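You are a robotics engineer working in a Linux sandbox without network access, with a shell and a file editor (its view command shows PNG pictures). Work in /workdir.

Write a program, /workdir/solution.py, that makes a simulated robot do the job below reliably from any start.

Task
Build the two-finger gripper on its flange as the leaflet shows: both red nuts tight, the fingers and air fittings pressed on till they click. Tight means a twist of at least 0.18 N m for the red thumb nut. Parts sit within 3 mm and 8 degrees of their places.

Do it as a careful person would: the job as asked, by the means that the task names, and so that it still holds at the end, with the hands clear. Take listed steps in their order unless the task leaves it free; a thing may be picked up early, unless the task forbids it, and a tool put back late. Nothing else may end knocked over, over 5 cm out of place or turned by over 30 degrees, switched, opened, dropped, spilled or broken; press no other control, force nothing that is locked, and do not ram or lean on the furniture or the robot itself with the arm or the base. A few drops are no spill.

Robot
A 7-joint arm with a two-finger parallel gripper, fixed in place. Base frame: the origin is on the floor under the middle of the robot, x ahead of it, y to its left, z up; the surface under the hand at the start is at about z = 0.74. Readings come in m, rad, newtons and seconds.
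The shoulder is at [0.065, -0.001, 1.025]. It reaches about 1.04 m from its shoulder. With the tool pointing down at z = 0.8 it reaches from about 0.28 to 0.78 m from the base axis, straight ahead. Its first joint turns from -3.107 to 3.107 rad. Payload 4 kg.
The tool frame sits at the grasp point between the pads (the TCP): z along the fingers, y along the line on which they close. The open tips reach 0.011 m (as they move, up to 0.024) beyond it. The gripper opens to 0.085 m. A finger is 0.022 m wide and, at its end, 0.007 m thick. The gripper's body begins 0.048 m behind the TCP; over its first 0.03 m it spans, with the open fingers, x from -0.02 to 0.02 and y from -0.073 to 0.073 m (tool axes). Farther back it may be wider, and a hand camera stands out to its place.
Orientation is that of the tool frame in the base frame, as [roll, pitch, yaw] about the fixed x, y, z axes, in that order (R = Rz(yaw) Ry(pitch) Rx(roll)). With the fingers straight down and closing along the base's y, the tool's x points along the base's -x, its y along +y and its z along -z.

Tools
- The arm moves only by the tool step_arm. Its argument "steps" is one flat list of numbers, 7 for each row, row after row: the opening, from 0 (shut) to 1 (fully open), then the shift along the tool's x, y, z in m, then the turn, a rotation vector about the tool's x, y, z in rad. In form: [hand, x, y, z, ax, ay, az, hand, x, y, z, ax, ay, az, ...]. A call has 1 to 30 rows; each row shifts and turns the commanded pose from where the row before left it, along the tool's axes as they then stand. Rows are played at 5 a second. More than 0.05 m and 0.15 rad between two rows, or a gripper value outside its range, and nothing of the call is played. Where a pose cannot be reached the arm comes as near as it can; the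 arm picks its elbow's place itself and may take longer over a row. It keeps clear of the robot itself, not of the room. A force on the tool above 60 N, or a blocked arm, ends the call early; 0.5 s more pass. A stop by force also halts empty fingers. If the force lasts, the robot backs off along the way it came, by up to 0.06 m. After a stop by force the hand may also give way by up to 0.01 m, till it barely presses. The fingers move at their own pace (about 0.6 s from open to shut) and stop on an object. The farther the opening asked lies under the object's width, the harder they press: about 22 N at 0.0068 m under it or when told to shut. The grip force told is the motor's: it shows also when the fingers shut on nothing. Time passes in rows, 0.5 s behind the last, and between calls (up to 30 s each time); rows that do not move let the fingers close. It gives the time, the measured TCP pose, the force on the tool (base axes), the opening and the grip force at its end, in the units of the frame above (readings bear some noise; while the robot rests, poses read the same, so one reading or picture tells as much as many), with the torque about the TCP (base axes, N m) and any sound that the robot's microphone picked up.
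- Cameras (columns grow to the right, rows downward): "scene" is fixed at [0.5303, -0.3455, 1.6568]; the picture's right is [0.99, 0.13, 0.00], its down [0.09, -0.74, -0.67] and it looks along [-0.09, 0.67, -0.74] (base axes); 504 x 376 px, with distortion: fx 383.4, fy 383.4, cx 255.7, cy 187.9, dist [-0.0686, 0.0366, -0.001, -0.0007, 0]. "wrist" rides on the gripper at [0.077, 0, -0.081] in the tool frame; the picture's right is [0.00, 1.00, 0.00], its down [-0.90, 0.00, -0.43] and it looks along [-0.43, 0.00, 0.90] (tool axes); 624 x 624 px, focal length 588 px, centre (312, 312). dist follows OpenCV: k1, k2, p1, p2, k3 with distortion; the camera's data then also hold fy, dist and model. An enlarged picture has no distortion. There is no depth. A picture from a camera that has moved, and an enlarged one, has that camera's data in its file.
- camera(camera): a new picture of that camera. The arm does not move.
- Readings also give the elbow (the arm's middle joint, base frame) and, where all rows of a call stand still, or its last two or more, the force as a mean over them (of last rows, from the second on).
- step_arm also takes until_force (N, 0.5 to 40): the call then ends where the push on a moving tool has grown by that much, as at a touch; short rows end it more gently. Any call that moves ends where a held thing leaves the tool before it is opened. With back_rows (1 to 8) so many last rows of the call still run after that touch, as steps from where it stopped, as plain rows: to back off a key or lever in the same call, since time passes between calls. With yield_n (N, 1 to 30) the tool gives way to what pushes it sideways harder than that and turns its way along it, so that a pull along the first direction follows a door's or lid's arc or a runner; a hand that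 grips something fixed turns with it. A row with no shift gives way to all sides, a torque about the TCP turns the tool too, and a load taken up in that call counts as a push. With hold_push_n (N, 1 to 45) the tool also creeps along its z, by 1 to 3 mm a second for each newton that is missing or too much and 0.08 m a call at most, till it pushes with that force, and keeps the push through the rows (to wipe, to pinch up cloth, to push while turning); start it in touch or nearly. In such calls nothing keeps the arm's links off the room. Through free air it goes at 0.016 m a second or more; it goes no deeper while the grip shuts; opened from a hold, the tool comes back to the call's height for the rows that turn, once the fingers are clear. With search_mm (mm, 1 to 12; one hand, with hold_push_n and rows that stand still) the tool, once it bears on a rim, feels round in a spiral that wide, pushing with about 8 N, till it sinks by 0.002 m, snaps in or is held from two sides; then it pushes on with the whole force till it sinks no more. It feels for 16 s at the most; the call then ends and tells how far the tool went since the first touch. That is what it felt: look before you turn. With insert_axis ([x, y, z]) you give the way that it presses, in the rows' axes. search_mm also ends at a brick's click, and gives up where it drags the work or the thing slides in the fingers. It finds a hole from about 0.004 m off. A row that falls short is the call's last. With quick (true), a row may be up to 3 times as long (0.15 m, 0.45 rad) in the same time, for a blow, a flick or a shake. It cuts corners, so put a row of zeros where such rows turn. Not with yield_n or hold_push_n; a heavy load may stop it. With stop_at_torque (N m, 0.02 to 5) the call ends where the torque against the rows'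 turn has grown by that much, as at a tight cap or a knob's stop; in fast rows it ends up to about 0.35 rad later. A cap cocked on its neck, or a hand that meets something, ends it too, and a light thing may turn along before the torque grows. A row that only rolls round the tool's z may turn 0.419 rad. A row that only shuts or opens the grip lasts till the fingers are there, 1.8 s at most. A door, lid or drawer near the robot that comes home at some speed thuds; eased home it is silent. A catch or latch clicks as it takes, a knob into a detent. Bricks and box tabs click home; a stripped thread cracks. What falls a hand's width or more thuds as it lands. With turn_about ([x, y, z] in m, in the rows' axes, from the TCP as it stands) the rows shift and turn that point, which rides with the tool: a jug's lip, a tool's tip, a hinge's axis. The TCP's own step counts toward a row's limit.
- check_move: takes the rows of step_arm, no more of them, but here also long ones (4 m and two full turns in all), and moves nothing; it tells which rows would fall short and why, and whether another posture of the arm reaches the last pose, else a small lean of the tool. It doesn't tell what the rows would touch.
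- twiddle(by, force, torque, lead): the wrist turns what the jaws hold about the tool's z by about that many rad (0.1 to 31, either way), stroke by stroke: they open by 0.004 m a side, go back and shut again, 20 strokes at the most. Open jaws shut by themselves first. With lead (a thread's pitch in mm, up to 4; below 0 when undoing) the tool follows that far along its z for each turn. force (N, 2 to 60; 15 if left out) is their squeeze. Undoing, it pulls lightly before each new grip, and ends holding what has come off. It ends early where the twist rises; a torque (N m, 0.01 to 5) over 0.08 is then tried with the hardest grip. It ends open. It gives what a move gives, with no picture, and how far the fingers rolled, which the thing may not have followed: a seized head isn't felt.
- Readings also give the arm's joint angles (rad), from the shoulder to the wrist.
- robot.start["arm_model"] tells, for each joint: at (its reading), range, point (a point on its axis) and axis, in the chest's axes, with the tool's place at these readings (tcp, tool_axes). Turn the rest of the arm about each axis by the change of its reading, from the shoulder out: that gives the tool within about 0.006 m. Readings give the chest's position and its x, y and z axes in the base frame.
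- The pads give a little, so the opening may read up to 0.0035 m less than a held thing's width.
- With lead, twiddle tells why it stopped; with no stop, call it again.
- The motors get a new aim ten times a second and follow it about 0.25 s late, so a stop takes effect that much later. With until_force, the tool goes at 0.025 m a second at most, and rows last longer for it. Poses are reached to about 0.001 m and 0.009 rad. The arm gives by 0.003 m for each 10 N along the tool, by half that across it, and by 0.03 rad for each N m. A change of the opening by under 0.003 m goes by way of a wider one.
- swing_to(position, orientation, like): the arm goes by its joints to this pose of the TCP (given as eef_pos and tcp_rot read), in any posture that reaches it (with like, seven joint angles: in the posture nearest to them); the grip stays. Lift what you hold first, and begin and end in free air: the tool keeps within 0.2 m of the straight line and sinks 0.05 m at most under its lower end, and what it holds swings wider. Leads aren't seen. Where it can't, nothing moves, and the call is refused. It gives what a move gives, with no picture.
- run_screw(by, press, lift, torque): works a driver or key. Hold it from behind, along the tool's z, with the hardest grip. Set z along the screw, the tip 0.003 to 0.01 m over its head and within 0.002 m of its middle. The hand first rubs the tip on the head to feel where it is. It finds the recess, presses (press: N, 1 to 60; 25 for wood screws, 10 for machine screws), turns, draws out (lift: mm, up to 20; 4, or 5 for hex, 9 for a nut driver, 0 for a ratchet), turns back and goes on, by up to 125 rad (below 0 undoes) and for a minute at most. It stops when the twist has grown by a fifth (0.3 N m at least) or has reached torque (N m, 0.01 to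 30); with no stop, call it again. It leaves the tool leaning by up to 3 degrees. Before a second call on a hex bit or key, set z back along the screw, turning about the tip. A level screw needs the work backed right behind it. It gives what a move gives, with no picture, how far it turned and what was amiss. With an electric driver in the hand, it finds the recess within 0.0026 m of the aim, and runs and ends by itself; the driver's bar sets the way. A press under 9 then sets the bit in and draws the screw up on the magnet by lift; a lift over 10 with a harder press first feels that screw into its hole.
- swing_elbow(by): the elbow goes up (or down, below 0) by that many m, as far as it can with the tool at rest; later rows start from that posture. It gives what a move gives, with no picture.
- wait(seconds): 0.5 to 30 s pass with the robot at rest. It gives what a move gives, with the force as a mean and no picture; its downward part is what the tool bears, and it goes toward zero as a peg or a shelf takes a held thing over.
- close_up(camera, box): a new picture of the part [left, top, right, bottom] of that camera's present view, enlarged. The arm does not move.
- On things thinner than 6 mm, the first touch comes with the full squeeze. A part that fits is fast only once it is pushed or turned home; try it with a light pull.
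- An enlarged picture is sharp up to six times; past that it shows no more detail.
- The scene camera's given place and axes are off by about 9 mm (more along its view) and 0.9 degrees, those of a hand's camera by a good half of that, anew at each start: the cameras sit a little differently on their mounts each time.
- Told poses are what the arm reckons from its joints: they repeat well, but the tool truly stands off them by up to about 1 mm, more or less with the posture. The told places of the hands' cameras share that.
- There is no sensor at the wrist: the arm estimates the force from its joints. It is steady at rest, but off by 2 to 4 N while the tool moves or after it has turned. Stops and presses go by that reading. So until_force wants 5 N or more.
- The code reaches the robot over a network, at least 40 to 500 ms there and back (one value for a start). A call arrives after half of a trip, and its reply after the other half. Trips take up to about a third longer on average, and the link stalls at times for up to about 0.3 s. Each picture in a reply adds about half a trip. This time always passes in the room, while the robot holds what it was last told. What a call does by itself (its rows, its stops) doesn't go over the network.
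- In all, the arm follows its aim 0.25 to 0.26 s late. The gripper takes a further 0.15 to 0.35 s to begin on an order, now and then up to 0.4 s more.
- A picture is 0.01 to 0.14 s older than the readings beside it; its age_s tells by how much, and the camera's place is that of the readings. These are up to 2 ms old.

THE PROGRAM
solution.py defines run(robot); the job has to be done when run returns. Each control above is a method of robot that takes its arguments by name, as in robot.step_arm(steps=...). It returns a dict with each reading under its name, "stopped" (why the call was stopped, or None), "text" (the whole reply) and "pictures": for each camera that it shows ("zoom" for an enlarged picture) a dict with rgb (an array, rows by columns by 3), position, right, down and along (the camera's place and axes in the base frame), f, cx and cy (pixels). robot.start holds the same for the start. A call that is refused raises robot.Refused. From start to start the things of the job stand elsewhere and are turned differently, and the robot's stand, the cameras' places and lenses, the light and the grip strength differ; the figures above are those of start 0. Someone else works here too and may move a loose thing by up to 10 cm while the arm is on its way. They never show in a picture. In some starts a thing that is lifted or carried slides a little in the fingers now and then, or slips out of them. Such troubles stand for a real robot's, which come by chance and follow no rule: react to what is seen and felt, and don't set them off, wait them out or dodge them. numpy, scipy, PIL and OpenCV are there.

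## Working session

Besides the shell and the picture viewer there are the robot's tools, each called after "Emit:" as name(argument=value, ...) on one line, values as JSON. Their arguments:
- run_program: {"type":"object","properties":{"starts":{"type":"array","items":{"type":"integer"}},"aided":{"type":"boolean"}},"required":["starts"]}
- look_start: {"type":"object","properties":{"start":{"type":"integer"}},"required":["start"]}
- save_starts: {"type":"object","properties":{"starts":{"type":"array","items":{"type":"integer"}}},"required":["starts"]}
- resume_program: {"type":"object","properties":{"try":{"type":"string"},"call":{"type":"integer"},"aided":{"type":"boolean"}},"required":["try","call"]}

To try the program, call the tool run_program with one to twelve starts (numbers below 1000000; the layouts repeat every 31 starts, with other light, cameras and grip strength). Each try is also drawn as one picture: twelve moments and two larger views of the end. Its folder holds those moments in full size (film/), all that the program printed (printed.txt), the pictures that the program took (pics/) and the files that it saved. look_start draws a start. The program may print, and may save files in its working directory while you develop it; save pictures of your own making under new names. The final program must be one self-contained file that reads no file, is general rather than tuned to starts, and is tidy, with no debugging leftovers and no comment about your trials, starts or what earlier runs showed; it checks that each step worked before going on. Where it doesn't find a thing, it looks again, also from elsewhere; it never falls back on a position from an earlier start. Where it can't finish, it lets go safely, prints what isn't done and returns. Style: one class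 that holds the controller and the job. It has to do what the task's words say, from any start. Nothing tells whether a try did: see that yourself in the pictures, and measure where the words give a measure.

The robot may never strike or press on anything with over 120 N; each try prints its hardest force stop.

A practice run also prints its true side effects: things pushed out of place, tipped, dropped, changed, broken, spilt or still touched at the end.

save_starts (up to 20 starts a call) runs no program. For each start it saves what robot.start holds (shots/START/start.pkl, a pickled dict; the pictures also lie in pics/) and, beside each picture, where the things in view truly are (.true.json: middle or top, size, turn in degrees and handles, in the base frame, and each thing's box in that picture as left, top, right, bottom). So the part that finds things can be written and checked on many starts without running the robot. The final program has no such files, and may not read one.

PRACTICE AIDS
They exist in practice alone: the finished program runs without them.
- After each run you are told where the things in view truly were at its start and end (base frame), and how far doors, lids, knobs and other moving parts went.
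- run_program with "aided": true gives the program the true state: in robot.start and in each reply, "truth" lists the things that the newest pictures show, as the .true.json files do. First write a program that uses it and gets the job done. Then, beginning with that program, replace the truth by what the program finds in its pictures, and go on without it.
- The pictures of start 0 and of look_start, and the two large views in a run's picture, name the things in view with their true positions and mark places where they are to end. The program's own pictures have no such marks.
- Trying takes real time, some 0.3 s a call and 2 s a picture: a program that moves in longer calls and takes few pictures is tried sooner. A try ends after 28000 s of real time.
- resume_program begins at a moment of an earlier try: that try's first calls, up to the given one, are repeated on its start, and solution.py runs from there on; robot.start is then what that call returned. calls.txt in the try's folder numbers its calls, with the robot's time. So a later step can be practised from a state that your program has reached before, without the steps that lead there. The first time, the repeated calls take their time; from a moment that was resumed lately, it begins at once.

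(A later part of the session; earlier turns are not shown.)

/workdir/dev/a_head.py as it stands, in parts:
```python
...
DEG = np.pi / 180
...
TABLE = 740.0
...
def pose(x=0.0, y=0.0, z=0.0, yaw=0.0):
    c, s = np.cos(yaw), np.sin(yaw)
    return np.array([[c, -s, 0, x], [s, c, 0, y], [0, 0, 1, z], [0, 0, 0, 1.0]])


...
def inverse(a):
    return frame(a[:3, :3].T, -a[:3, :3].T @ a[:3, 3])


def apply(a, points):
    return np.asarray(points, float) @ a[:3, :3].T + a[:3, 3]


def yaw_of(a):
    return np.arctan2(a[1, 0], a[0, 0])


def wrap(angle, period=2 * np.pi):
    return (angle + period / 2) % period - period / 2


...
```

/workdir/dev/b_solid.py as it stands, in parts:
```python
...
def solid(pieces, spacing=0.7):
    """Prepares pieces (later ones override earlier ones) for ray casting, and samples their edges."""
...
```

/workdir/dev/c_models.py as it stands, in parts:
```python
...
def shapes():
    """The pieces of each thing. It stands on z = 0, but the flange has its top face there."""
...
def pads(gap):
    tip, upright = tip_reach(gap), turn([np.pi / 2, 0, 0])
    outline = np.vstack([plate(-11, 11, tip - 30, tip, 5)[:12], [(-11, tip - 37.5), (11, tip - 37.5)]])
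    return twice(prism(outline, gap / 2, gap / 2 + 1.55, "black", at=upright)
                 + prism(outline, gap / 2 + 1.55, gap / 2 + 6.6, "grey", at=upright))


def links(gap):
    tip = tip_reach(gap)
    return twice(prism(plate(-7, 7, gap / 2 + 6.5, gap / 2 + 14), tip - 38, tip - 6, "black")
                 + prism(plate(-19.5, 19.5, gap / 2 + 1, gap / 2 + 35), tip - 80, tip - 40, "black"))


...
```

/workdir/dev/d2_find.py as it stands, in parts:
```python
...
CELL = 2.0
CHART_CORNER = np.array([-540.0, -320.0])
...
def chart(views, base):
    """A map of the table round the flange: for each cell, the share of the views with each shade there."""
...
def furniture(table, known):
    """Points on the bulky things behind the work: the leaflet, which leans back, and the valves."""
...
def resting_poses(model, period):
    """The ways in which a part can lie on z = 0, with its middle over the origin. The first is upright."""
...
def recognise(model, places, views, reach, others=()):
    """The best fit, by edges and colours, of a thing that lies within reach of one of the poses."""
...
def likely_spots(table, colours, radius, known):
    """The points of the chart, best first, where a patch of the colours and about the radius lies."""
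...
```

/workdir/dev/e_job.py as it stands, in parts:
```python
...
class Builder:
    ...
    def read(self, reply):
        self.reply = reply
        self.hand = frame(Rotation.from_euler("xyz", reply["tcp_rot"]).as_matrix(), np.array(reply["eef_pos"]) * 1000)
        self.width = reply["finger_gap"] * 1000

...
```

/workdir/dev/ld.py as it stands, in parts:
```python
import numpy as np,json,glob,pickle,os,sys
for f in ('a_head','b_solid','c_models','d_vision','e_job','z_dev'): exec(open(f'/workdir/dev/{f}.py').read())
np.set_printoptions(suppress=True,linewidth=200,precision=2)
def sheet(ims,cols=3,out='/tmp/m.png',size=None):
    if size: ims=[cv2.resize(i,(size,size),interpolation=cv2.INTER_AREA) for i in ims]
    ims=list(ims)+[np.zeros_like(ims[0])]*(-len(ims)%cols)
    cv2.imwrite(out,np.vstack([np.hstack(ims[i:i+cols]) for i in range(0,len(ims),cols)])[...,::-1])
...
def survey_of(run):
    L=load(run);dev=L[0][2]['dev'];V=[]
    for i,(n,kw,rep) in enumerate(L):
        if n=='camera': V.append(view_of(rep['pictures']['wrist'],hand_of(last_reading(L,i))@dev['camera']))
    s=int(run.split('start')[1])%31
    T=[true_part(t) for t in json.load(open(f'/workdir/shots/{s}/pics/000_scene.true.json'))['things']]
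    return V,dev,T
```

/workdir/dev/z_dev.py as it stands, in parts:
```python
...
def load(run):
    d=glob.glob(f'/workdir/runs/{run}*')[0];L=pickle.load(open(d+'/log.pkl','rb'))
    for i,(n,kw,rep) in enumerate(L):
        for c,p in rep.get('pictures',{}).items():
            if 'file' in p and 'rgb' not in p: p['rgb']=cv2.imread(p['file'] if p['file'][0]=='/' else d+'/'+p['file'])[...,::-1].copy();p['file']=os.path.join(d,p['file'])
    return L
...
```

```bash
cd /workdir/dev; cat e_job_old.py; cat z_exp3.py z_exp3h.py; cat t9.py
```

```text
# ---------------------------------------------------------------- the job

TABLE = 740.0

# How a part is held: the point between the fingertips, the width there, the room to leave on
# each side, and the steps in which the hand may be turned on it. period is the part's symmetry.
PARTS = {
    "housing": Record(point=(0, -39.7, 9.0), width=32.55, room=2.5, every=180, period=360),
    "pinion": Record(point=(0, 0, 5.5), width=26.4, room=5, every=30, period=30, first=15),
    "rack": Record(point=(20, 0, 13.0), width=8.0, room=6, every=180, period=360),
    "dowel": Record(point=(0, 0, 10.5), width=10.0, room=5, every=15, period=15),
    "cover": Record(point=(0, 0, 1.2), width=58.0, room=5, every=180, period=180),
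    "nut": Record(point=(0, 0, 6.0), width=25.9, room=5, every=15, period=15),
    "finger": Record(point=(0, 0, 22.0), width=15.84, room=5, every=90, period=360),
    "tip": Record(point=(0, 0, 6.0), width=20.0, room=5, every=90, period=90),
    "fitting": Record(point=(0, 0, 10.5), width=13.9, room=5, every=60, period=60),
    "sensor": Record(point=(0, 0, 23.5), width=13.1, room=5, every=15, period=15),
}

# The leaflet: each part, its seat on the flange, and how far above the seat it first meets the others.
LEAFLET = [
    ("housing", pose(), 34.0),
    ("pinion", pose(0, 0, 5.9), 11.7),
    ("rack", pose(6, 18.8, 5.9), 11.7),
    ("rack", pose(-6, -18.8, 5.9, np.pi), 11.7),
    ("dowel", pose(42, 0, 5.6), 12.0),
    ("dowel", pose(-42, 0, 5.6), 12.0),
    ("cover", pose(0, 0, 17.6), 17.8),
    ("nut", pose(68, 0, 25.1), 8.9),
    ("nut", pose(-68, 0, 25.1), 8.9),
    ("finger", pose(26, 0, 26.4), 9.0),
    ("finger", pose(-26, 0, 26.4, np.pi), 9.0),
    ("tip", pose(26, 0, 63.7), 11.7),
    ("tip", pose(-26, 0, 63.7), 11.7),
    ("fitting", pose(34, -43, 9.7, np.pi / 2), 7.9),
    ("fitting", pose(-34, -43, 9.7, np.pi / 2), 7.9),
    ("sensor", pose(0, -43, 5.6), 12.0),
]


def raised(place, by):
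    return pose(z=by) @ place


def blend(a, b, share):
    return frame(turn(share * turn_between(a, b))[:3, :3] @ a[:3, :3], a[:3, 3] + share * (b[:3, 3] - a[:3, 3]))


def attitude(hand):
    """The hand's lean from straight down (a rotation vector) and its roll from 'camera outward'."""
    axis = np.cross(-UP, hand[:3, 2])
    lean = unit(axis) * np.arctan2(np.linalg.norm(axis), -hand[2, 2])
    return lean, wrap(yaw_of(turn(-lean) @ hand @ DOWN) + np.pi - np.arctan2(hand[1, 3], hand[0, 3]))


def hand_at(position, lean=(0, 0, 0), roll=0.0):
    return pose(*position) @ turn(lean) @ pose(yaw=roll - np.pi + np.arctan2(position[1], position[0])) @ DOWN


class Builder:
    """Controls the arm and does the job."""

    def __init__(self, robot):
        self.robot = robot
        self.models = {name: solid(pieces) for name, pieces in shapes().items()}
        self.models["covered"] = solid(shapes()["housing"] + [(low + 17.6 * UP, high + 17.6 * UP, colour)
                                                              for low, high, colour in shapes()["cover"]])
        self.read(robot.start)
        self.aim, self.gap = self.hand, 85.0
        self.camera = inverse(self.hand) @ told_camera(robot.start["pictures"]["wrist"])
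        self.base = None
        self.built, self.loose, self.held = [], [], None

    # ----- moving

    def read(self, reply):
        self.reply = reply
        self.hand = frame(Rotation.from_euler("xyz", reply["tcp_rot"]).as_matrix(), np.array(reply["eef_pos"]) * 1000)
        self.width = reply["finger_gap"] * 1000

    def play(self, poses, **options):
        """Takes the hand through the poses, a row for each. False if the arm was stopped."""
        for first in range(0, len(poses), 30):
            path, rows = [self.aim] + poses[first:first + 30], []
            for before, after in zip(path, path[1:]):
                step = inverse(before) @ after
                rows += [self.gap / 85, *step[:3, 3] / 1000, *turn_between(np.eye(4), step)]
            self.read(self.robot.step_arm(steps=[float(v) for v in rows], **options))
            if self.reply["stopped"]:
                self.aim = min((blend(a, b, t) for a, b in zip(path, path[1:]) for t in np.linspace(0, 1, 6)),
                               key=lambda p: np.linalg.norm(p[:3, 3] - self.hand[:3, 3]))
                return False
            self.aim = path[-1]
        return True

    def settle(self):
        """In free air the hand stands about where it was last told to: keeps track of that."""
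        far = np.linalg.norm(self.hand[:3, 3] - self.aim[:3, 3]) > 2.5
        self.aim = blend(self.aim, self.hand, 1.0 if far else 0.6)

    def move(self, *goals, stride=40.0, **options):
        """Moves in straight lines through the goals, rolling the way that the wrist allows."""
        poses, start = [], self.aim
        for goal in goals:
            (lean0, roll0), (lean1, roll1) = attitude(start), attitude(goal)
            if np.linalg.norm(turn_between(start, goal)) < 0.5:
                roll1 = roll0 + wrap(roll1 - roll0)
            count = max(1, int(np.ceil(np.linalg.norm(goal[:3, 3] - start[:3, 3]) / stride - 1e-6)))
            while True:
                leg = [hand_at(start[:3, 3] + t * (goal[:3, 3] - start[:3, 3]), lean0 + t * (lean1 - lean0),
                               roll0 + t * (roll1 - roll0)) for t in np.linspace(0, 1, count + 1)]
                if all(np.linalg.norm(turn_between(a, b)) < 0.14 for a, b in zip(leg, leg[1:])):
                    break
                count += 1
            poses += leg[1:]
            start = goal
        done = self.play(poses + [start] * (0 if options else 2), **options)
        if not options:
            self.settle()
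        return done

    def grip(self, gap):
        self.gap = float(np.clip(gap, 0, 85))
        self.play([self.aim])

    def travel(self, goal):
        height = max(TABLE + 130, goal[2, 3])
        up = raised(self.aim, max(0, height - self.aim[2, 3]))
        return self.move(up, raised(goal, height - goal[2, 3]), goal)

    # ----- looking

    def look(self):
        return view_of(self.robot.camera(camera="wrist")["pictures"]["wrist"], self.hand @ self.camera)

    def zoom(self, view, points):
        """An enlarged picture of the part of the view that holds the points."""
        pixels = np.clip(project(view, points), 0, 623)
        half = np.clip(np.ptp(pixels, axis=0).max() / 2 + 12, 52, 312)
        u, v = np.clip((pixels.min(0) + pixels.max(0)) / 2, half, 624 - half)
        box = [int(u - half), int(v - half), int(u - half) + int(2 * half), int(v - half) + int(2 * half)]
        return view_of(self.robot.close_up(camera="wrist", box=box)["pictures"]["zoom"], view.camera)

    def hand_in(self, view):
        return view.camera @ inverse(self.camera)

    def fingers(self, view):
        gap = self.held.width if self.held else self.width
        return [(solid(pads(gap) + links(gap), spacing=30), self.hand_in(view))]

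    def calibrate(self, view):
        """Finds how the camera truly sits on the hand, from where it sees the pads."""
        model, spread = solid(pads(self.width)), (5, 5, 5, DEG, DEG, DEG)
        tries = search(model, [pose(*depth * view.camera[:3, 2]) @ self.hand for depth in range(-30, 31, 3)],
                       view, 15, 0.7, level=False)
        best = max((fit(model, place, [view], spread=spread) for place in tries), key=lambda r: r.score)
        corners = apply(best.place, model.hull)
        views = [view] + [self.zoom(view, corners[side * model.hull[:, 1] > 0]) for side in (1, -1)]
        best = fit(model, best.place, views, spread=spread)
        self.camera = inverse(best.place) @ view.camera
        return best.score

    def survey(self):
        views = []
        for azimuth, tilt in [(-5, 25), (20, 25), (45, 25), (70, 25), (95, 25), (52, 50), (29, 50), (6, 50)]:
            a = azimuth * DEG
            radius = 465 if tilt < 30 else 600
            self.move(hand_at((radius * np.cos(a), radius * np.sin(a), TABLE + 300), tilt * DEG * np.array([np.sin(a), -np.cos(a), 0])))
            if azimuth == 20:
                self.calibrate(self.look())
            views.append((self.robot.camera(camera="wrist")["pictures"]["wrist"], self.hand))
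        return [view_of(p, hand @ self.camera) for p, hand in views]

    def assembly(self):
        return [(self.models["flange"], self.base)] + [(self.models[p.name], self.base @ p.seat) for p in self.built]

    def anchor(self):
        """One model of the big parts of the assembly, which tell best where it is."""
        names = [p.name for p in self.built]
        return self.models["covered" if "cover" in names else "housing" if names else "flange"]

    def refit_base(self, view, others):
        small = [(self.models[p.name], self.base @ p.seat) for p in self.built if p.name not in ("housing", "cover")]
        result = fit(self.anchor(), self.base, [view], others + small, slack=1.5,
                     spread=(0.7, 0.7, 0.3, 0.1 * DEG, 0.1 * DEG, 0.3 * DEG), most=900)
        self.note("base", result, self.anchor(), [view], self.base)
        if result.score > 0.5:
            self.base = result.place

    def note(self, *a):
        pass

    # ----- handling

    def points(self, skip=None):
        things = self.assembly() + [(self.models[p.name], p.place) for p in self.loose if p is not skip]
        return np.vstack([apply(place, np.vstack([m.sharp.points[::4], m.round.points[::12]])) for m, place in things])

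    def plan(self, part, seat):
        """The best way to hold the part (the hand in the part's axes) and the matching seat."""
        kind = PARTS[part.name]
        near = self.points(part)
        near = near[np.linalg.norm(near - part.place[:3, 3], axis=1) < 200]
        built = np.vstack([apply(place, np.vstack([m.sharp.points[::4], m.round.points[::12]])) for m, place in self.assembly()])
        options = []
        at_seat = {}
        for yaw in range(0, 360, kind.every):
            hold = pose(*kind.point, (yaw + getattr(kind, "first", 0)) * DEG) @ pose(z=tip_reach(kind.width)) @ DOWN
            at_seat[yaw] = (min(clearance(self.base @ seat @ hold, kind.width + 5, built), 4)
                            - max(0, abs(attitude(self.base @ seat @ hold)[1]) / DEG - 150) * 0.3, hold)
        for yaw, (_, hold) in at_seat.items():
            hand = part.place @ hold
            roll = abs(attitude(hand)[1]) / DEG
            free = min(clearance(hand, kind.width + 2 * kind.room, near), 8) - max(0, roll - 150) * 0.3 - roll / 200
            for spin in range(0, 360, kind.period):
                options.append((free + at_seat[(yaw + spin) % 360][0], hold, seat @ pose(yaw=spin * DEG)))
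        best = max(options, key=lambda o: o[0])
        print("plan", part.name, round(best[0], 1), "rolls", round(attitude(part.place @ best[1])[1] / DEG), round(attitude(self.base @ best[2] @ best[1])[1] / DEG))
        return best[1], best[2]

    def pick(self, part, seat):
        kind, model = PARTS[part.name], self.models[part.name]
        hold, _ = self.plan(part, seat)
        self.gap = 85.0
        self.travel(raised(part.place @ hold, 60))
        view = self.look()
        views = [view] + ([self.zoom(view, apply(part.place, model.hull))] if model.radius < 50 else [])
        others = self.fingers(view)
        result = fit(model, part.place, views, others, slack=3, spread=(3, 3, 0.3, 0.1 * DEG, 0.1 * DEG, 5 * DEG if kind.period > 15 else 0.01))
        self.note("loose " + part.name, result, model, views, part.place)
        part.place = pose(*result.place[:3, 3], yaw_of(result.place))
        hold, seat = self.plan(part, seat)
        goal = part.place @ hold
        self.gap = kind.width + 2 * kind.room
        self.move(raised(goal, 60), raised(goal, 25))
        self.move(goal, stride=4, until_force=10)
        in_hand = inverse(self.hand) @ part.place
        self.grip(0)
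        print("gripped", part.name, round(self.width, 2), "of", kind.width, self.reply["finger_force"])
        ideal = inverse(hold)
        ideal[[0, 2], 3] += (apply(in_hand, kind.point) - apply(ideal, kind.point))[[0, 2]]
        self.held = Record(name=part.name, place=ideal, width=kind.width)
        self.loose = [p for p in self.loose if p is not part]
        self.move(raised(self.aim, 20), stride=10)
        return seat

    def measure(self):
        """Looks how the held part sits in the hand and where the assembly is."""
        model, view = self.models[self.held.name], self.look()
        hand, fingers = self.hand_in(view), self.fingers(view)
        place = hand @ self.held.place
        views = [view] + ([self.zoom(view, apply(place, model.hull))] if model.radius < 50 else [])
        spin = 1 * DEG if PARTS[self.held.name].period > 15 else 0.001
        result = fit(model, place, views, fingers, slack=2, spread=(1.5, 0.3, 0.5, 0.5 * DEG, 2 * DEG, spin), axes=hand[:3, :3])
        self.note("held " + self.held.name, result, model, views, place, hand[:3, :3])
        self.held.place = inverse(hand) @ result.place
        self.refit_base(view, fingers + [(model, result.place)])

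    def hand_for(self, seat, above=0.0):
        return self.base @ raised(seat, above) @ inverse(self.held.place)

    def height_over(self, seat):
        return (inverse(self.base @ seat) @ self.hand @ self.held.place)[2, 3]

    def insert(self, seat, entry):
        self.travel(self.hand_for(seat, entry + 12))
        drop = 5.5 if self.held.name == "pinion" else 0
        for attempt in range(4):
            self.measure()
            self.move(self.hand_for(seat, entry + 3), stride=5)
            self.move(self.hand_for(seat, drop - 1.5 * (not drop)), stride=1, until_force=8)
            print("insert", self.held.name, "height", round(self.height_over(seat), 2), "off",
                  np.round((inverse(self.base @ seat) @ self.hand @ self.held.place)[:2, 3], 2))
            self.bias(seat)
            if self.height_over(seat) < drop + 3:
                return True
            if self.held.name in ("nut", "finger", "fitting") and self.height_over(seat) < entry - 2:
                return True
            self.move(self.hand_for(seat, entry + 5), stride=5)
        return False

    def release(self, seat):
        self.built.append(Record(name=self.held.name, seat=seat))
        self.grip(self.held.width + 5)
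        self.held = None
        self.move(raised(self.aim, 20), raised(self.aim, 60), stride=10)

    def verify(self):
        self.grip(85)
        view, part = self.look(), self.built[-1]
        model, fingers = self.models[part.name], self.fingers(view)
        self.refit_base(view, fingers)
        place = self.base @ part.seat
        views = [view] + ([self.zoom(view, apply(place, model.hull))] if model.radius < 50 else [])
        spin = 3 * DEG if PARTS[part.name].period > 15 else 0.001
        result = fit(model, place, views, fingers + self.assembly()[:-1], slack=2, spread=(0.5, 0.5, 2, DEG, DEG, spin), axes=self.base[:3, :3])
        self.note("seated " + part.name, result, model, views, place, self.base[:3, :3])
SHOULDER=np.array([60,0,1025.])
def reach_left(hand): return 728-np.linalg.norm(apply(hand,(0,0,-310))-SHOULDER)
def spot_flange(view):
    grid=np.stack(np.meshgrid(np.arange(-400,1000,4.),np.arange(-900,900,4.),[756.],indexing='ij'),-1)[:,:,0]
    px=project(view,grid)
    grey=sample(view.rgb,px).mean(2)*within(view,px)
    light=np.clip(grey/np.percentile(grey[grey>0],85)*4-2,0,1).astype('f4')
    x,y=np.mgrid[-35:36,-35:36]*4.
    best=[]
    for yaw in np.arange(0,180,4)*DEG:
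        u,v=np.abs(x*np.cos(yaw)+y*np.sin(yaw))-100,np.abs(-x*np.sin(yaw)+y*np.cos(yaw))-56
        d=np.maximum(u,v)
        inner,ring=(d<-4).astype('f4'),((d>10)&(d<30)).astype('f4')
        s=cv2.filter2D(light,-1,ring/ring.sum()-inner/inner.sum())
        i=np.unravel_index(s.argmax(),s.shape);best.append((s[i],*grid[i][:2],yaw))
    return max(best)
def viewpoint(s,target,distance):
    a=np.arctan2(target[1],target[0])
    for tilt in range(25,70,5):
        hand=hand_at(target,tilt*DEG*np.array([np.sin(a),-np.cos(a),0]))
        camera=hand@s.camera
        hand=pose(*(target-camera[:3,3]-distance*camera[:3,2]))@hand
        hand[2,3]=max(hand[2,3],TABLE+290)
        if reach_left(hand)>5: break
    return hand
def run(robot):
    robot=Tap(robot);b=Dev(robot)
    try:
        p=robot.close_up(camera='scene',box=[0,0,504,376])['pictures']['zoom']
        sc,x,y,yaw=spot_flange(view_of(p,told_camera(p)))
        T=pose(x,y,756,yaw)
        if T[:2,1]@T[:2,3]<0: T=T@HALF_TURN
        T=T@pose(0,10);print(sc,T[:2,3],yaw_of(T)/DEG,np.shape(p['rgb']))
        for x,y in [(0,90),(-160,90),(-320,90),(-320,-90),(-160,-90),(0,-90),(170,-90),(340,-90),(340,90),(170,90)]:
            b.move(viewpoint(b,apply(T,(x,y,-16)),400))
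            v=b.look()
            if (x,y)==(0,90): print('CAL',b.calibrate(v),b.camera[:3,3])
        robot.log[0][2]['dev']=dict(camera=b.camera,rough=T)
    finally:
        pickle.dump(robot.log,open('log.pkl','wb'))
SHOULDER=np.array([60,0,1025.])
def reach_left(hand): return 728-np.linalg.norm(apply(hand,(0,0,-310))-SHOULDER)
def spot_flange(view):
    grid=np.stack(np.meshgrid(np.arange(-400,1000,4.),np.arange(-900,900,4.),[756.],indexing='ij'),-1)[:,:,0]
    px=project(view,grid)
    grey=sample(view.rgb,px).mean(2)*within(view,px)
    light=np.clip(grey/np.percentile(grey[grey>0],85)*4-2,0,1).astype('f4')
    x,y=np.mgrid[-35:36,-35:36]*4.
    best=[]
    for yaw in np.arange(0,180,4)*DEG:
        u,v=np.abs(x*np.cos(yaw)+y*np.sin(yaw))-100,np.abs(-x*np.sin(yaw)+y*np.cos(yaw))-56
        d=np.maximum(u,v)
        inner,ring=(d<-4).astype('f4'),((d>10)&(d<30)).astype('f4')
        s=cv2.filter2D(light,-1,ring/ring.sum()-inner/inner.sum())
        i=np.unravel_index(s.argmax(),s.shape);best.append((s[i],*grid[i][:2],yaw))
    return max(best)
def viewpoint(s,target,distance):
    a=np.arctan2(target[1],target[0])
    for tilt in range(25,70,5):
        hand=hand_at(target,tilt*DEG*np.array([np.sin(a),-np.cos(a),0]))
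        camera=hand@s.camera
        hand=pose(*(target-camera[:3,3]-distance*camera[:3,2]))@hand
        hand[2,3]=max(hand[2,3],TABLE+290)
        if reach_left(hand)>5: break
    return hand
exec(open('/workdir/dev/ld.py').read());exec(open('/workdir/dev/d2_find.py').read())
import time
M={n:solid(p) for n,p in shapes().items()}
K={'block':('brass',180,1),'housing':('steel',360,1),'cover':('blue',180,1),'nut':('red',10,2),'tip':('orange',90,2),'pinion':('brass',30,1),'sensor':('green',10,1),'fitting':('blue',60,2),'finger':('black',360,2),'dowel':('black',10,2),'rack':('steel',360,2)}
R={n:resting_poses(M[n],K[n][1]) for n in K}
if len(sys.argv)<3: print({n:[np.round(-r[2,:3],1).tolist() for r in R[n]] for n in R})
for run in sys.argv[1:]:
    V,dev,T=survey_of(run);t=time.time()
    F=solid(pads(85)+links(85),30)
    px=np.stack(np.meshgrid(np.arange(0,624,4),np.arange(0,624,4)),-1).reshape(-1,2)
    occ=np.isfinite(cast(F,V[0].camera@inverse(dev['camera']),V[0].camera[:3,3],rays_of(V[0],px))[0]).reshape(156,156).astype('u1')
    for v in V: v.hidden=cv2.dilate(cv2.resize(occ,(624,624)),round_brush(25))>0
    r=settle_in(M['flange'],[dev['rough']@pose(yaw=a*DEG) for a in range(-6,7,2)],V,(),30,3);base=r.place
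    print(run,'flange',round(r.score,2),base[:3,3],yaw_of(base)/DEG,end=' ')
    table=chart(V,base);known=[(M['flange'],base)];print('t',round(time.time()-t,1))
    for n,(col,period,count) in K.items():
        t=time.time();C=list(candidates(M[n],col,period,R[n][:1],table,V,known,count+5));out='';took=[]
        for i in np.argsort([-c.score for c in C]):
            c=C[i];mid=apply(c.place,M[n].middle)
            if any(np.linalg.norm(mid-a)<M[n].radius for a in took): continue
            tr=[p for p in T if p.name==n];e=min([(np.linalg.norm((apply(p.place,M[n].middle)-mid)[:2]),wrap(yaw_of(c.place)-yaw_of(p.place),period*DEG)/DEG) for p in tr],default=(0,0))
            if len(took)<count: known.append((M[n],c.place));out+=f' [{i}] {c.score:.2f} e{e[0]:.1f}/{e[1]:.0f}'+('!!!' if e[0]>4 or abs(e[1])>8 else '')
            elif len(took)==count: out+=f' | false [{i}] {c.score:.2f}'
            took.append(mid)
        print(f'   {n:8}{out}  t{time.time()-t:.1f}')
    S=table.shares;im=np.stack([S['busy']*0.5+0.5*S['red']+.5*S['brass']+.5*S['orange'],S['busy']*0.3+0.6*S['steel']+.3*S['brass'],0.3*S['busy']+0.7*S['blue']+0.4*S['black']],-1)
    im[table.seen==0]=0.15;IMS=globals().get('IMS',[])+[(np.clip(im,0,1)*255).astype('u1').transpose(1,0,2)[::-1]]
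sheet(IMS,3)
```

View /workdir/start0/pics/000_scene.png

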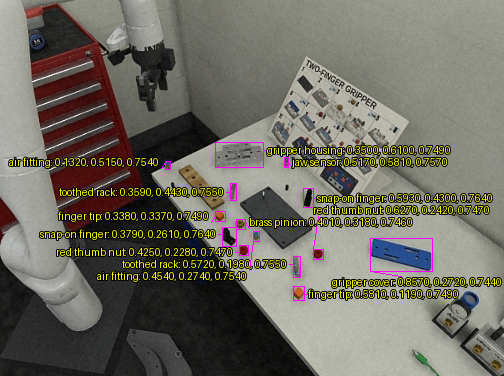

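```bash
cd /workdir; ls runs; cat dev/z_exp1.py dev/z_exp4.py; python - <<'E'
import json
t=json.load(open('/workdir/shots/0/pics/000_scene.true.json'))
for x in t['things']: print(x)
E
```

```text
002_start1
003_start1
004_start1
005_start1
006_start1
007_start1
008_start1
009_start2
009_start6
010_start1
011_start1
012_start1
013_start1
014_start1
015_start0
015_start2
015_start3
015_start4
015_start5
015_start6
016_start3
017_start1
def run(robot):
    robot=Tap(robot,('012',198));b=Dev(robot)
    try:
        print(os.getcwd(),os.path.exists('/workdir/runs/010_start1/log.pkl'))
        views=b.survey()
        b.loose=[true_part(t) for t in robot.start['truth']]
        print(len(b.loose))
        v=views[2];m=b.models['flange'];oth=b.fingers(v)
        dark=(blurred(v,2).max(2)<0.55*np.percentile(v.rgb[100:400].max(2),80)).astype('u1')
        P=[pose(385,345,756,a*DEG) for a in range(-57,-33,2)]
        for reach in (90,15):
            P=search(m,P,v,reach,2,oth)
            P=[P[0]@pose(yaw=a*DEG) for a in range(-4,5)]
        r=fit(m,P[4],views[1:4],oth,slack=4,spread=(5,5,1,.1*DEG,.1*DEG,3*DEG));b.note('flange',r,m,[v],P[4]);b.base=r.place
        print('base',b.base[:3,3],yaw_of(b.base)/DEG)
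        for name,seat,entry in LEAFLET:
            part=min([p for p in b.loose if p.name==name],key=lambda p:np.hypot(*p.place[:2,3]))
            if name=='housing':
                hold,s2=b.plan(part,seat);b.travel(raised(b.base@s2@hold,75));v=b.look();b.refit_base(v,b.fingers(v))
            seat=b.pick(part,seat)
            ok=b.insert(seat,entry)
            if not ok and name not in ('finger','fitting'): break
            if name=='nut':
                for k in range(4):
                    b.read(robot.twiddle(by=31,force=15,torque=0.25,lead=1));b.aim=b.hand;print(b.reply['text'],'HEIGHT',b.height_over(seat))
                    if b.reply['stopped']: break
            if name in ('finger','fitting','tip','sensor'):
                for F in ((12,20,30) if name in ('finger','fitting') else (12,)):
                    b.move(raised(b.aim,1));b.move(raised(b.aim,-15),stride=1,until_force=F);print('PRESS',F,b.height_over(seat),b.reply['text'].split('\n')[-2:]);
                b.bias(seat)
            b.release(seat);b.verify()
    finally:
        pickle.dump(robot.log,open('log.pkl','wb'))
def run(robot):
    robot=Tap(robot);b=Dev(robot)
    def show(l):
        r=b.reply;print(l,r['t'],r['elbow'],np.round(np.array(r['joint angles'])/DEG),np.round(b.hand[:3,3]-b.aim[:3,3],1),r['stopped'],[x for x in r['text'].split('\n')[-2:] if 'chest' not in x])
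    def swing(d):
        j=np.array(b.reply['joint angles']);j[[0,2]]+=d
        try: b.read(robot.swing_to(position=list(b.aim[:3,3]/1000),orientation=list(Rotation.from_matrix(b.aim[:3,:3]).as_euler('xyz')),like=list(j)));show(f'swing {d}')
        except robot.Refused as e: print(e)
    try:
        b.move(hand_at((400,350,900)));show('go')
        swing(-0.5);swing(-0.5);swing(0.5);swing(0.5)
        for by in (0.1,-0.03,-0.03,0.1,-0.05):
            b.read(robot.swing_elbow(by=by));show(f'elbow {by}')
        swing(-b.reply['joint angles'][2]-0.6)
        for roll in (90,170,0,-90,-170,0):
            b.move(hand_at((400,350,900),roll=roll*DEG));show(f'roll {roll}')
        for p in ((200,480),(0,470),(50,650),(400,350),(600,0),(400,350)):
            b.move(hand_at((*p,900)));show(f'to {p}')
    finally:
        pickle.dump(robot.log,open('log.pkl','wb'))
{'name': 'gripper housing', 'centre': [0.35, 0.61, 0.749], 'size': [0.16, 0.085, 0.018], 'yaw': -160.0, 'tilt': 0, 'foot_top_z': [0.74, 0.758], 'box': [215, 142, 263, 167]}
{'name': 'brass pinion', 'centre': [0.401, 0.318, 0.746], 'size': [0.027, 0.027, 0.011], 'yaw': -93.0, 'tilt': 0, 'foot_top_z': [0.74, 0.751], 'box': [236, 219, 245, 229]}
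{'name': 'gripper cover', 'centre': [0.857, 0.272, 0.744], 'size': [0.16, 0.058, 0.008], 'yaw': -10.0, 'tilt': 0, 'foot_top_z': [0.74, 0.748], 'box': [370, 238, 432, 271]}
{'name': 'toothed rack', 'centre': [0.572, 0.198, 0.755], 'size': [0.06, 0.013, 0.03], 'yaw': -81.0, 'tilt': 0, 'foot_top_z': [0.74, 0.77], 'box': [293, 256, 300, 277]}
{'name': 'dowel pin', 'centre': [0.526, 0.474, 0.75], 'size': [0.01, 0.01, 0.02], 'yaw': 74.0, 'tilt': 0, 'foot_top_z': [0.74, 0.759]}
{'name': 'finger tip', 'centre': [0.338, 0.337, 0.749], 'size': [0.02, 0.02, 0.018], 'yaw': -126.0, 'tilt': 0, 'foot_top_z': [0.74, 0.758], 'box': [215, 211, 225, 221]}
{'name': 'toothed rack', 'centre': [0.359, 0.443, 0.755], 'size': [0.06, 0.013, 0.03], 'yaw': -89.0, 'tilt': 0, 'foot_top_z': [0.74, 0.77], 'box': [230, 183, 236, 200]}
{'name': 'dowel pin', 'centre': [0.169, 0.438, 0.75], 'size': [0.01, 0.01, 0.02], 'yaw': -6.0, 'tilt': 0, 'foot_top_z': [0.74, 0.759]}
{'name': 'finger tip', 'centre': [0.581, 0.119, 0.749], 'size': [0.02, 0.02, 0.018], 'yaw': -127.0, 'tilt': 0, 'foot_top_z': [0.74, 0.758], 'box': [293, 286, 304, 300]}
{'name': 'jaw sensor', 'centre': [0.517, 0.581, 0.757], 'size': [0.013, 0.013, 0.034], 'yaw': -27.0, 'tilt': 0, 'foot_top_z': [0.74, 0.774], 'box': [284, 157, 288, 167]}
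{'name': 'snap-on finger', 'centre': [0.379, 0.261, 0.764], 'size': [0.02, 0.035, 0.049], 'yaw': -121.0, 'tilt': 0, 'foot_top_z': [0.74, 0.789], 'box': [222, 227, 236, 246]}
{'name': 'red thumb nut', 'centre': [0.425, 0.228, 0.747], 'size': [0.026, 0.026, 0.015], 'yaw': 40.0, 'tilt': 0, 'foot_top_z': [0.74, 0.755], 'box': [239, 245, 248, 255]}
{'name': 'air fitting', 'centre': [0.132, 0.515, 0.754], 'size': [0.016, 0.014, 0.029], 'yaw': -109.0, 'tilt': 0, 'foot_top_z': [0.74, 0.769], 'box': [165, 161, 170, 169]}
{'name': 'snap-on finger', 'centre': [0.593, 0.43, 0.764], 'size': [0.02, 0.035, 0.049], 'yaw': 171.0, 'tilt': 0, 'foot_top_z': [0.74, 0.789], 'box': [303, 188, 313, 207]}
{'name': 'red thumb nut', 'centre': [0.627, 0.242, 0.747], 'size': [0.026, 0.026, 0.015], 'yaw': -171.0, 'tilt': 0, 'foot_top_z': [0.74, 0.755], 'box': [313, 249, 323, 259]}
{'name': 'air fitting', 'centre': [0.454, 0.274, 0.754], 'size': [0.016, 0.014, 0.029], 'yaw': 84.0, 'tilt': 0, 'foot_top_z': [0.74, 0.769], 'box': [253, 231, 259, 241]}
```

```bash
cd /workdir/dev; cat > build.sh <<'E'
#!/bin/bash
# build.sh [dev tails...]
cd /workdir/dev; cat a_head.py b_solid.py c_models.py d_vision.py d2_find.py e_job.py "$@" > ../solution.py; python -m py_compile ../solution.py
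E
sed -i "s/'d_vision','e_job'/'d_vision','d2_find','e_job'/" ld.py
cat > t9.py <<'E'
exec(open('/workdir/dev/ld.py').read())
import time
M={n:solid(p) for n,p in shapes().items()}
K={'block':(['brass'],180,1),'housing':(['steel'],360,1),'cover':(['blue'],180,1),'nut':(['red'],15,2),'tip':(['orange'],90,2),'pinion':(['brass'],30,1),'sensor':(['green'],15,1),'fitting':(['blue','brass'],60,2),'finger':(['black'],360,2),'dowel':(['black'],15,2),'rack':(['steel'],360,2)}
R={n:resting_poses(M[n],K[n][1]) for n in K}
if len(sys.argv)<3: print({n:[np.round(-r[2,:3],1).tolist() for r in R[n]] for n in R})
IMS=[]
for run in sys.argv[1:]:
    V,dev,T=survey_of(run);t=time.time()
    F=solid(pads(85)+links(85),30)
    for v in V: v.fingers=[(F,v.camera@inverse(dev['camera']))]
    r=recognise(M['flange'],[dev['rough']@pose(yaw=a*DEG) for a in range(-6,7,2)],V,30);base=r.place
    print(run,'flange',round(r.score,2),base[:3,3],yaw_of(base)/DEG,end=' ')
    table=chart(V,base);known=[(M['flange'],base)];print('t',round(time.time()-t,1))
    for n,(col,period,count) in K.items():
        t=time.time();m=M[n]
        C=[recognise(m,[pose(*p[:2],TABLE,a*DEG)@R[n][0] for a in range(0,period,6 if m.radius>50 else 10 if period>15 else 15)],V,10+m.radius/3,known) for p in likely_spots(table,col,m.radius,known)[:count+5]];out='';took=[]
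        for i in np.argsort([-c.score for c in C]):
            c=C[i];mid=apply(c.place,M[n].middle)
            if any(np.linalg.norm(mid-a)<M[n].radius for a in took): continue
            tr=[p for p in T if p.name==n];e=min([(np.linalg.norm((apply(p.place,M[n].middle)-mid)[:2]),wrap(yaw_of(c.place)-yaw_of(p.place),period*DEG)/DEG) for p in tr],default=(0,0))
            if len(took)<count: known.append((M[n],c.place));out+=f' [{i}] {c.score:.2f} e{e[0]:.1f}/{e[1]:.0f}'+('!!!' if e[0]>4 or abs(e[1])>8 else '')
            elif len(took)==count: out+=f' | false [{i}] {c.score:.2f}'
            took.append(mid)
        print(f'   {n:8}{out}  t{time.time()-t:.1f}')
    S=table.shares;im=np.stack([S['busy']*0.5+0.5*S['red']+.5*S['brass']+.5*S['orange'],S['busy']*0.3+0.6*S['steel']+.3*S['brass'],0.3*S['busy']+0.7*S['blue']+0.4*S['black']],-1)
    im[table.seen==0]=0.15
    P=furniture(table,known);q=apply(inverse(base),P);ij=((q[:,:2]-CHART_CORNER)/CELL).astype(int);ok=(ij>=0).all(1)&(ij<im.shape[:2]).all(1)
    im[ij[ok,0],ij[ok,1]]=(0,1,0)
    IMS.append((np.clip(im,0,1)*255).astype('u1').transpose(1,0,2)[::-1])
sheet(IMS,3 if len(IMS)>4 else 2,out=f'/tmp/m{sys.argv[1][-1]}.png')
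E
export OMP_NUM_THREADS=1; (python t9.py 015_start0 015_start2 015_start3 > /tmp/a.txt 2>&1 &  python t9.py 015_start4 015_start5 015_start6 > /tmp/b.txt 2>&1; wait); cat /tmp/a.txt /tmp/b.txt
```

```text
015_start0 flange 0.92 [506.41 365.01 756.27] -45.02811432350097 t 1.7
   block    [0] 0.94 e0.0/0 | false [2] 0.05  t0.6
   housing  [0] 0.92 e1.0/-0 | false [2] 0.40  t1.5
   cover    [0] 0.99 e0.9/-1 | false [2] 0.14  t0.8
   nut      [0] 0.94 e0.8/-6 [1] 0.94 e0.7/3 | false [2] 0.52  t1.2
   tip      [0] 1.00 e0.8/0 [1] 0.98 e0.6/0 | false [3] 0.18  t0.8
   pinion   [1] 0.92 e0.1/0 | false [0] 0.28  t1.0
   sensor   [1] 0.86 e1.2/-2 | false [0] 0.45  t0.1
   fitting  [2] 0.81 e0.3/4 [0] 0.32 e476.1/-12!!! | false [1] 0.22  t0.4
   finger   [2] 0.90 e0.6/-0 [1] 0.85 e0.6/-1 | false [3] 0.40  t0.9
   dowel    [1] 0.81 e1.3/-5 [2] 0.77 e0.3/-2 | false [0] 0.14  t0.1
   rack     [2] 0.92 e1.0/-1 [0] 0.92 e1.2/0 | false [3] 0.61  t1.2
015_start2 flange 0.95 [401.  330.2 756.4] -45.04674707393718 t 1.3
   block    [0] 0.96 e0.0/0 | false [2] 0.05  t0.6
   housing  [0] 0.94 e0.6/-0 | false [2] 0.36  t1.4
   cover    [0] 0.98 e0.8/-0 | false [1] 0.19  t0.8
   nut      [0] 0.98 e0.7/-1 [1] 0.97 e0.9/-1 | false [2] 0.07  t0.9
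   tip      [1] 0.99 e0.8/-0 [0] 0.99 e0.3/-0 | false [3] 0.09  t0.4
   pinion   [1] 0.94 e0.4/0 | false [0] 0.21  t1.2
   sensor   [1] 0.89 e0.3/7 | false [0] 0.47  t0.3
   fitting  [2] 0.73 e0.1/-3 [3] 0.73 e0.7/-2 | false [0] 0.33  t0.4
   finger   [0] 0.88 e1.0/0 [1] 0.84 e0.4/-0 | false [6] 0.41  t1.1
   dowel    [0] 0.77 e0.2/-2 [2] 0.74 e0.4/-4 | false [3] 0.30  t0.2
   rack     [1] 0.87 e0.8/0 [2] 0.77 e1.3/8 | false [0] 0.60  t1.0
015_start3 flange 0.95 [507.96 366.05 756.38] -45.09366805818239 t 1.4
   block    [0] 0.93 e0.0/0 | false [1] 0.01  t0.4
   housing  [0] 0.92 e1.2/-0 | false [1] 0.32  t1.3
   cover    [0] 0.98 e0.7/0 | false [1] 0.15  t0.8
   nut      [0] 0.94 e1.4/7 [1] 0.94 e0.2/-2 | false [2] 0.15  t0.7
   tip      [1] 1.00 e1.4/-1 [0] 0.98 e0.4/-1 | false [3] 0.19  t0.7
   pinion   [2] 0.93 e0.7/-0 | false [1] 0.25  t1.2
   sensor   [1] 0.87 e0.4/-5 | false [0] 0.39  t0.1
   fitting  [4] 0.76 e1.1/-3 [3] 0.71 e1.0/-5 | false [0] 0.31  t0.4
   finger   [1] 0.84 e0.7/-0 [2] 0.81 e1.6/1 | false [3] 0.31  t1.1
   dowel    [1] 0.79 e0.7/-6 [0] 0.74 e1.1/5 | false [5] 0.25  t0.1
   rack     [0] 0.91 e1.5/-1 [1] 0.83 e1.1/0 | false [2] 0.43  t1.0
015_start4 flange 0.91 [616.97  50.25 755.89] -90.02983623088144 t 1.7
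   block    [0] 0.96 e0.0/0 | false [2] 0.04  t0.6
   housing  [0] 0.90 e0.3/0 | false [2] 0.31  t1.5
   cover    [0] 0.97 e0.2/0 | false [1] 0.16  t0.8
   nut      [1] 0.99 e0.6/-3 [0] 0.86 e0.3/-6 | false [3] 0.10  t1.0
   tip      [0] 1.00 e0.4/-1 [1] 1.00 e0.5/0 | false [2] 0.09  t0.5
   pinion   [1] 0.93 e0.6/-0 | false [0] 0.28  t0.8
   sensor   [1] 0.89 e0.3/4 | false [3] 0.21  t0.3
   fitting  [2] 0.80 e0.5/-1 [3] 0.77 e0.4/7 | false [1] 0.33  t0.4
   finger   [0] 0.85 e0.4/-0 [1] 0.84 e0.4/-0 | false [2] 0.28  t1.1
   dowel    [0] 0.86 e0.3/7 [1] 0.76 e0.6/-6 | false [3] 0.31  t0.6
   rack     [1] 0.93 e0.4/-0 [0] 0.92 e0.9/-1 | false [5] 0.30  t0.9
015_start5 flange 0.92 [471.66 330.35 756.4 ] -45.041373001721006 t 1.3
   block    [0] 0.96 e0.0/0 | false [1] 0.02  t0.3
   housing  [0] 0.98 e0.1/0 | false [1] 0.43  t1.4
   cover    [0] 0.98 e0.4/1 | false [1] 0.16  t0.7
   nut      [0] 0.98 e0.6/3 [1] 0.97 e0.2/-4 | false [2] 0.18  t1.1
   tip      [1] 1.00 e0.7/0 [0] 1.00 e0.4/-0 | false [2] 0.15  t0.8
   pinion   [1] 0.92 e0.4/1 | false [0] 0.29  t0.5
   sensor   [1] 0.91 e0.4/6 | false [0] 0.22  t0.1
   fitting  [2] 0.80 e0.4/-4 [3] 0.76 e0.4/1 | false [1] 0.33  t0.3
   finger   [0] 0.90 e0.5/1 [1] 0.87 e0.5/-1 | false [2] 0.39  t1.0
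   dowel    [0] 0.80 e0.7/5 [1] 0.79 e0.6/-4 | false [5] 0.20  t0.5
   rack     [1] 0.96 e0.3/-1 [2] 0.89 e0.6/0 | false [0] 0.56  t1.2
015_start6 flange 0.92 [365.52 365.06 756.24] -45.04497838202364 t 1.4
   block    [0] 0.96 e0.0/0 | false [2] 0.02  t0.5
   housing  [0] 0.92 e0.8/0 | false [3] 0.38  t1.5
   cover    [0] 0.97 e0.7/0 | false [1] 0.15  t0.7
   nut      [1] 0.93 e0.8/6 [0] 0.87 e1.0/2 | false [2] 0.22  t0.9
   tip      [1] 1.00 e0.9/0 [0] 0.99 e0.3/-0 | false [5] 0.16  t0.7
   pinion   [1] 0.92 e0.7/-0 | false [0] 0.19  t1.1
   sensor   [1] 0.86 e0.5/6 | false [0] 0.52  t0.2
   fitting  [2] 0.80 e0.9/1 [3] 0.73 e0.2/-2 | false [0] 0.32  t0.5
   finger   [2] 0.88 e1.0/-0 [1] 0.84 e0.7/0 | false [3] 0.43  t1.0
   dowel    [0] 0.77 e0.7/3 [1] 0.72 e0.4/5 | false [6] 0.20  t0.1
   rack     [0] 0.86 e0.5/-0 [1] 0.66 e236.8/-179!!! | false [2] 0.63  t0.9
```

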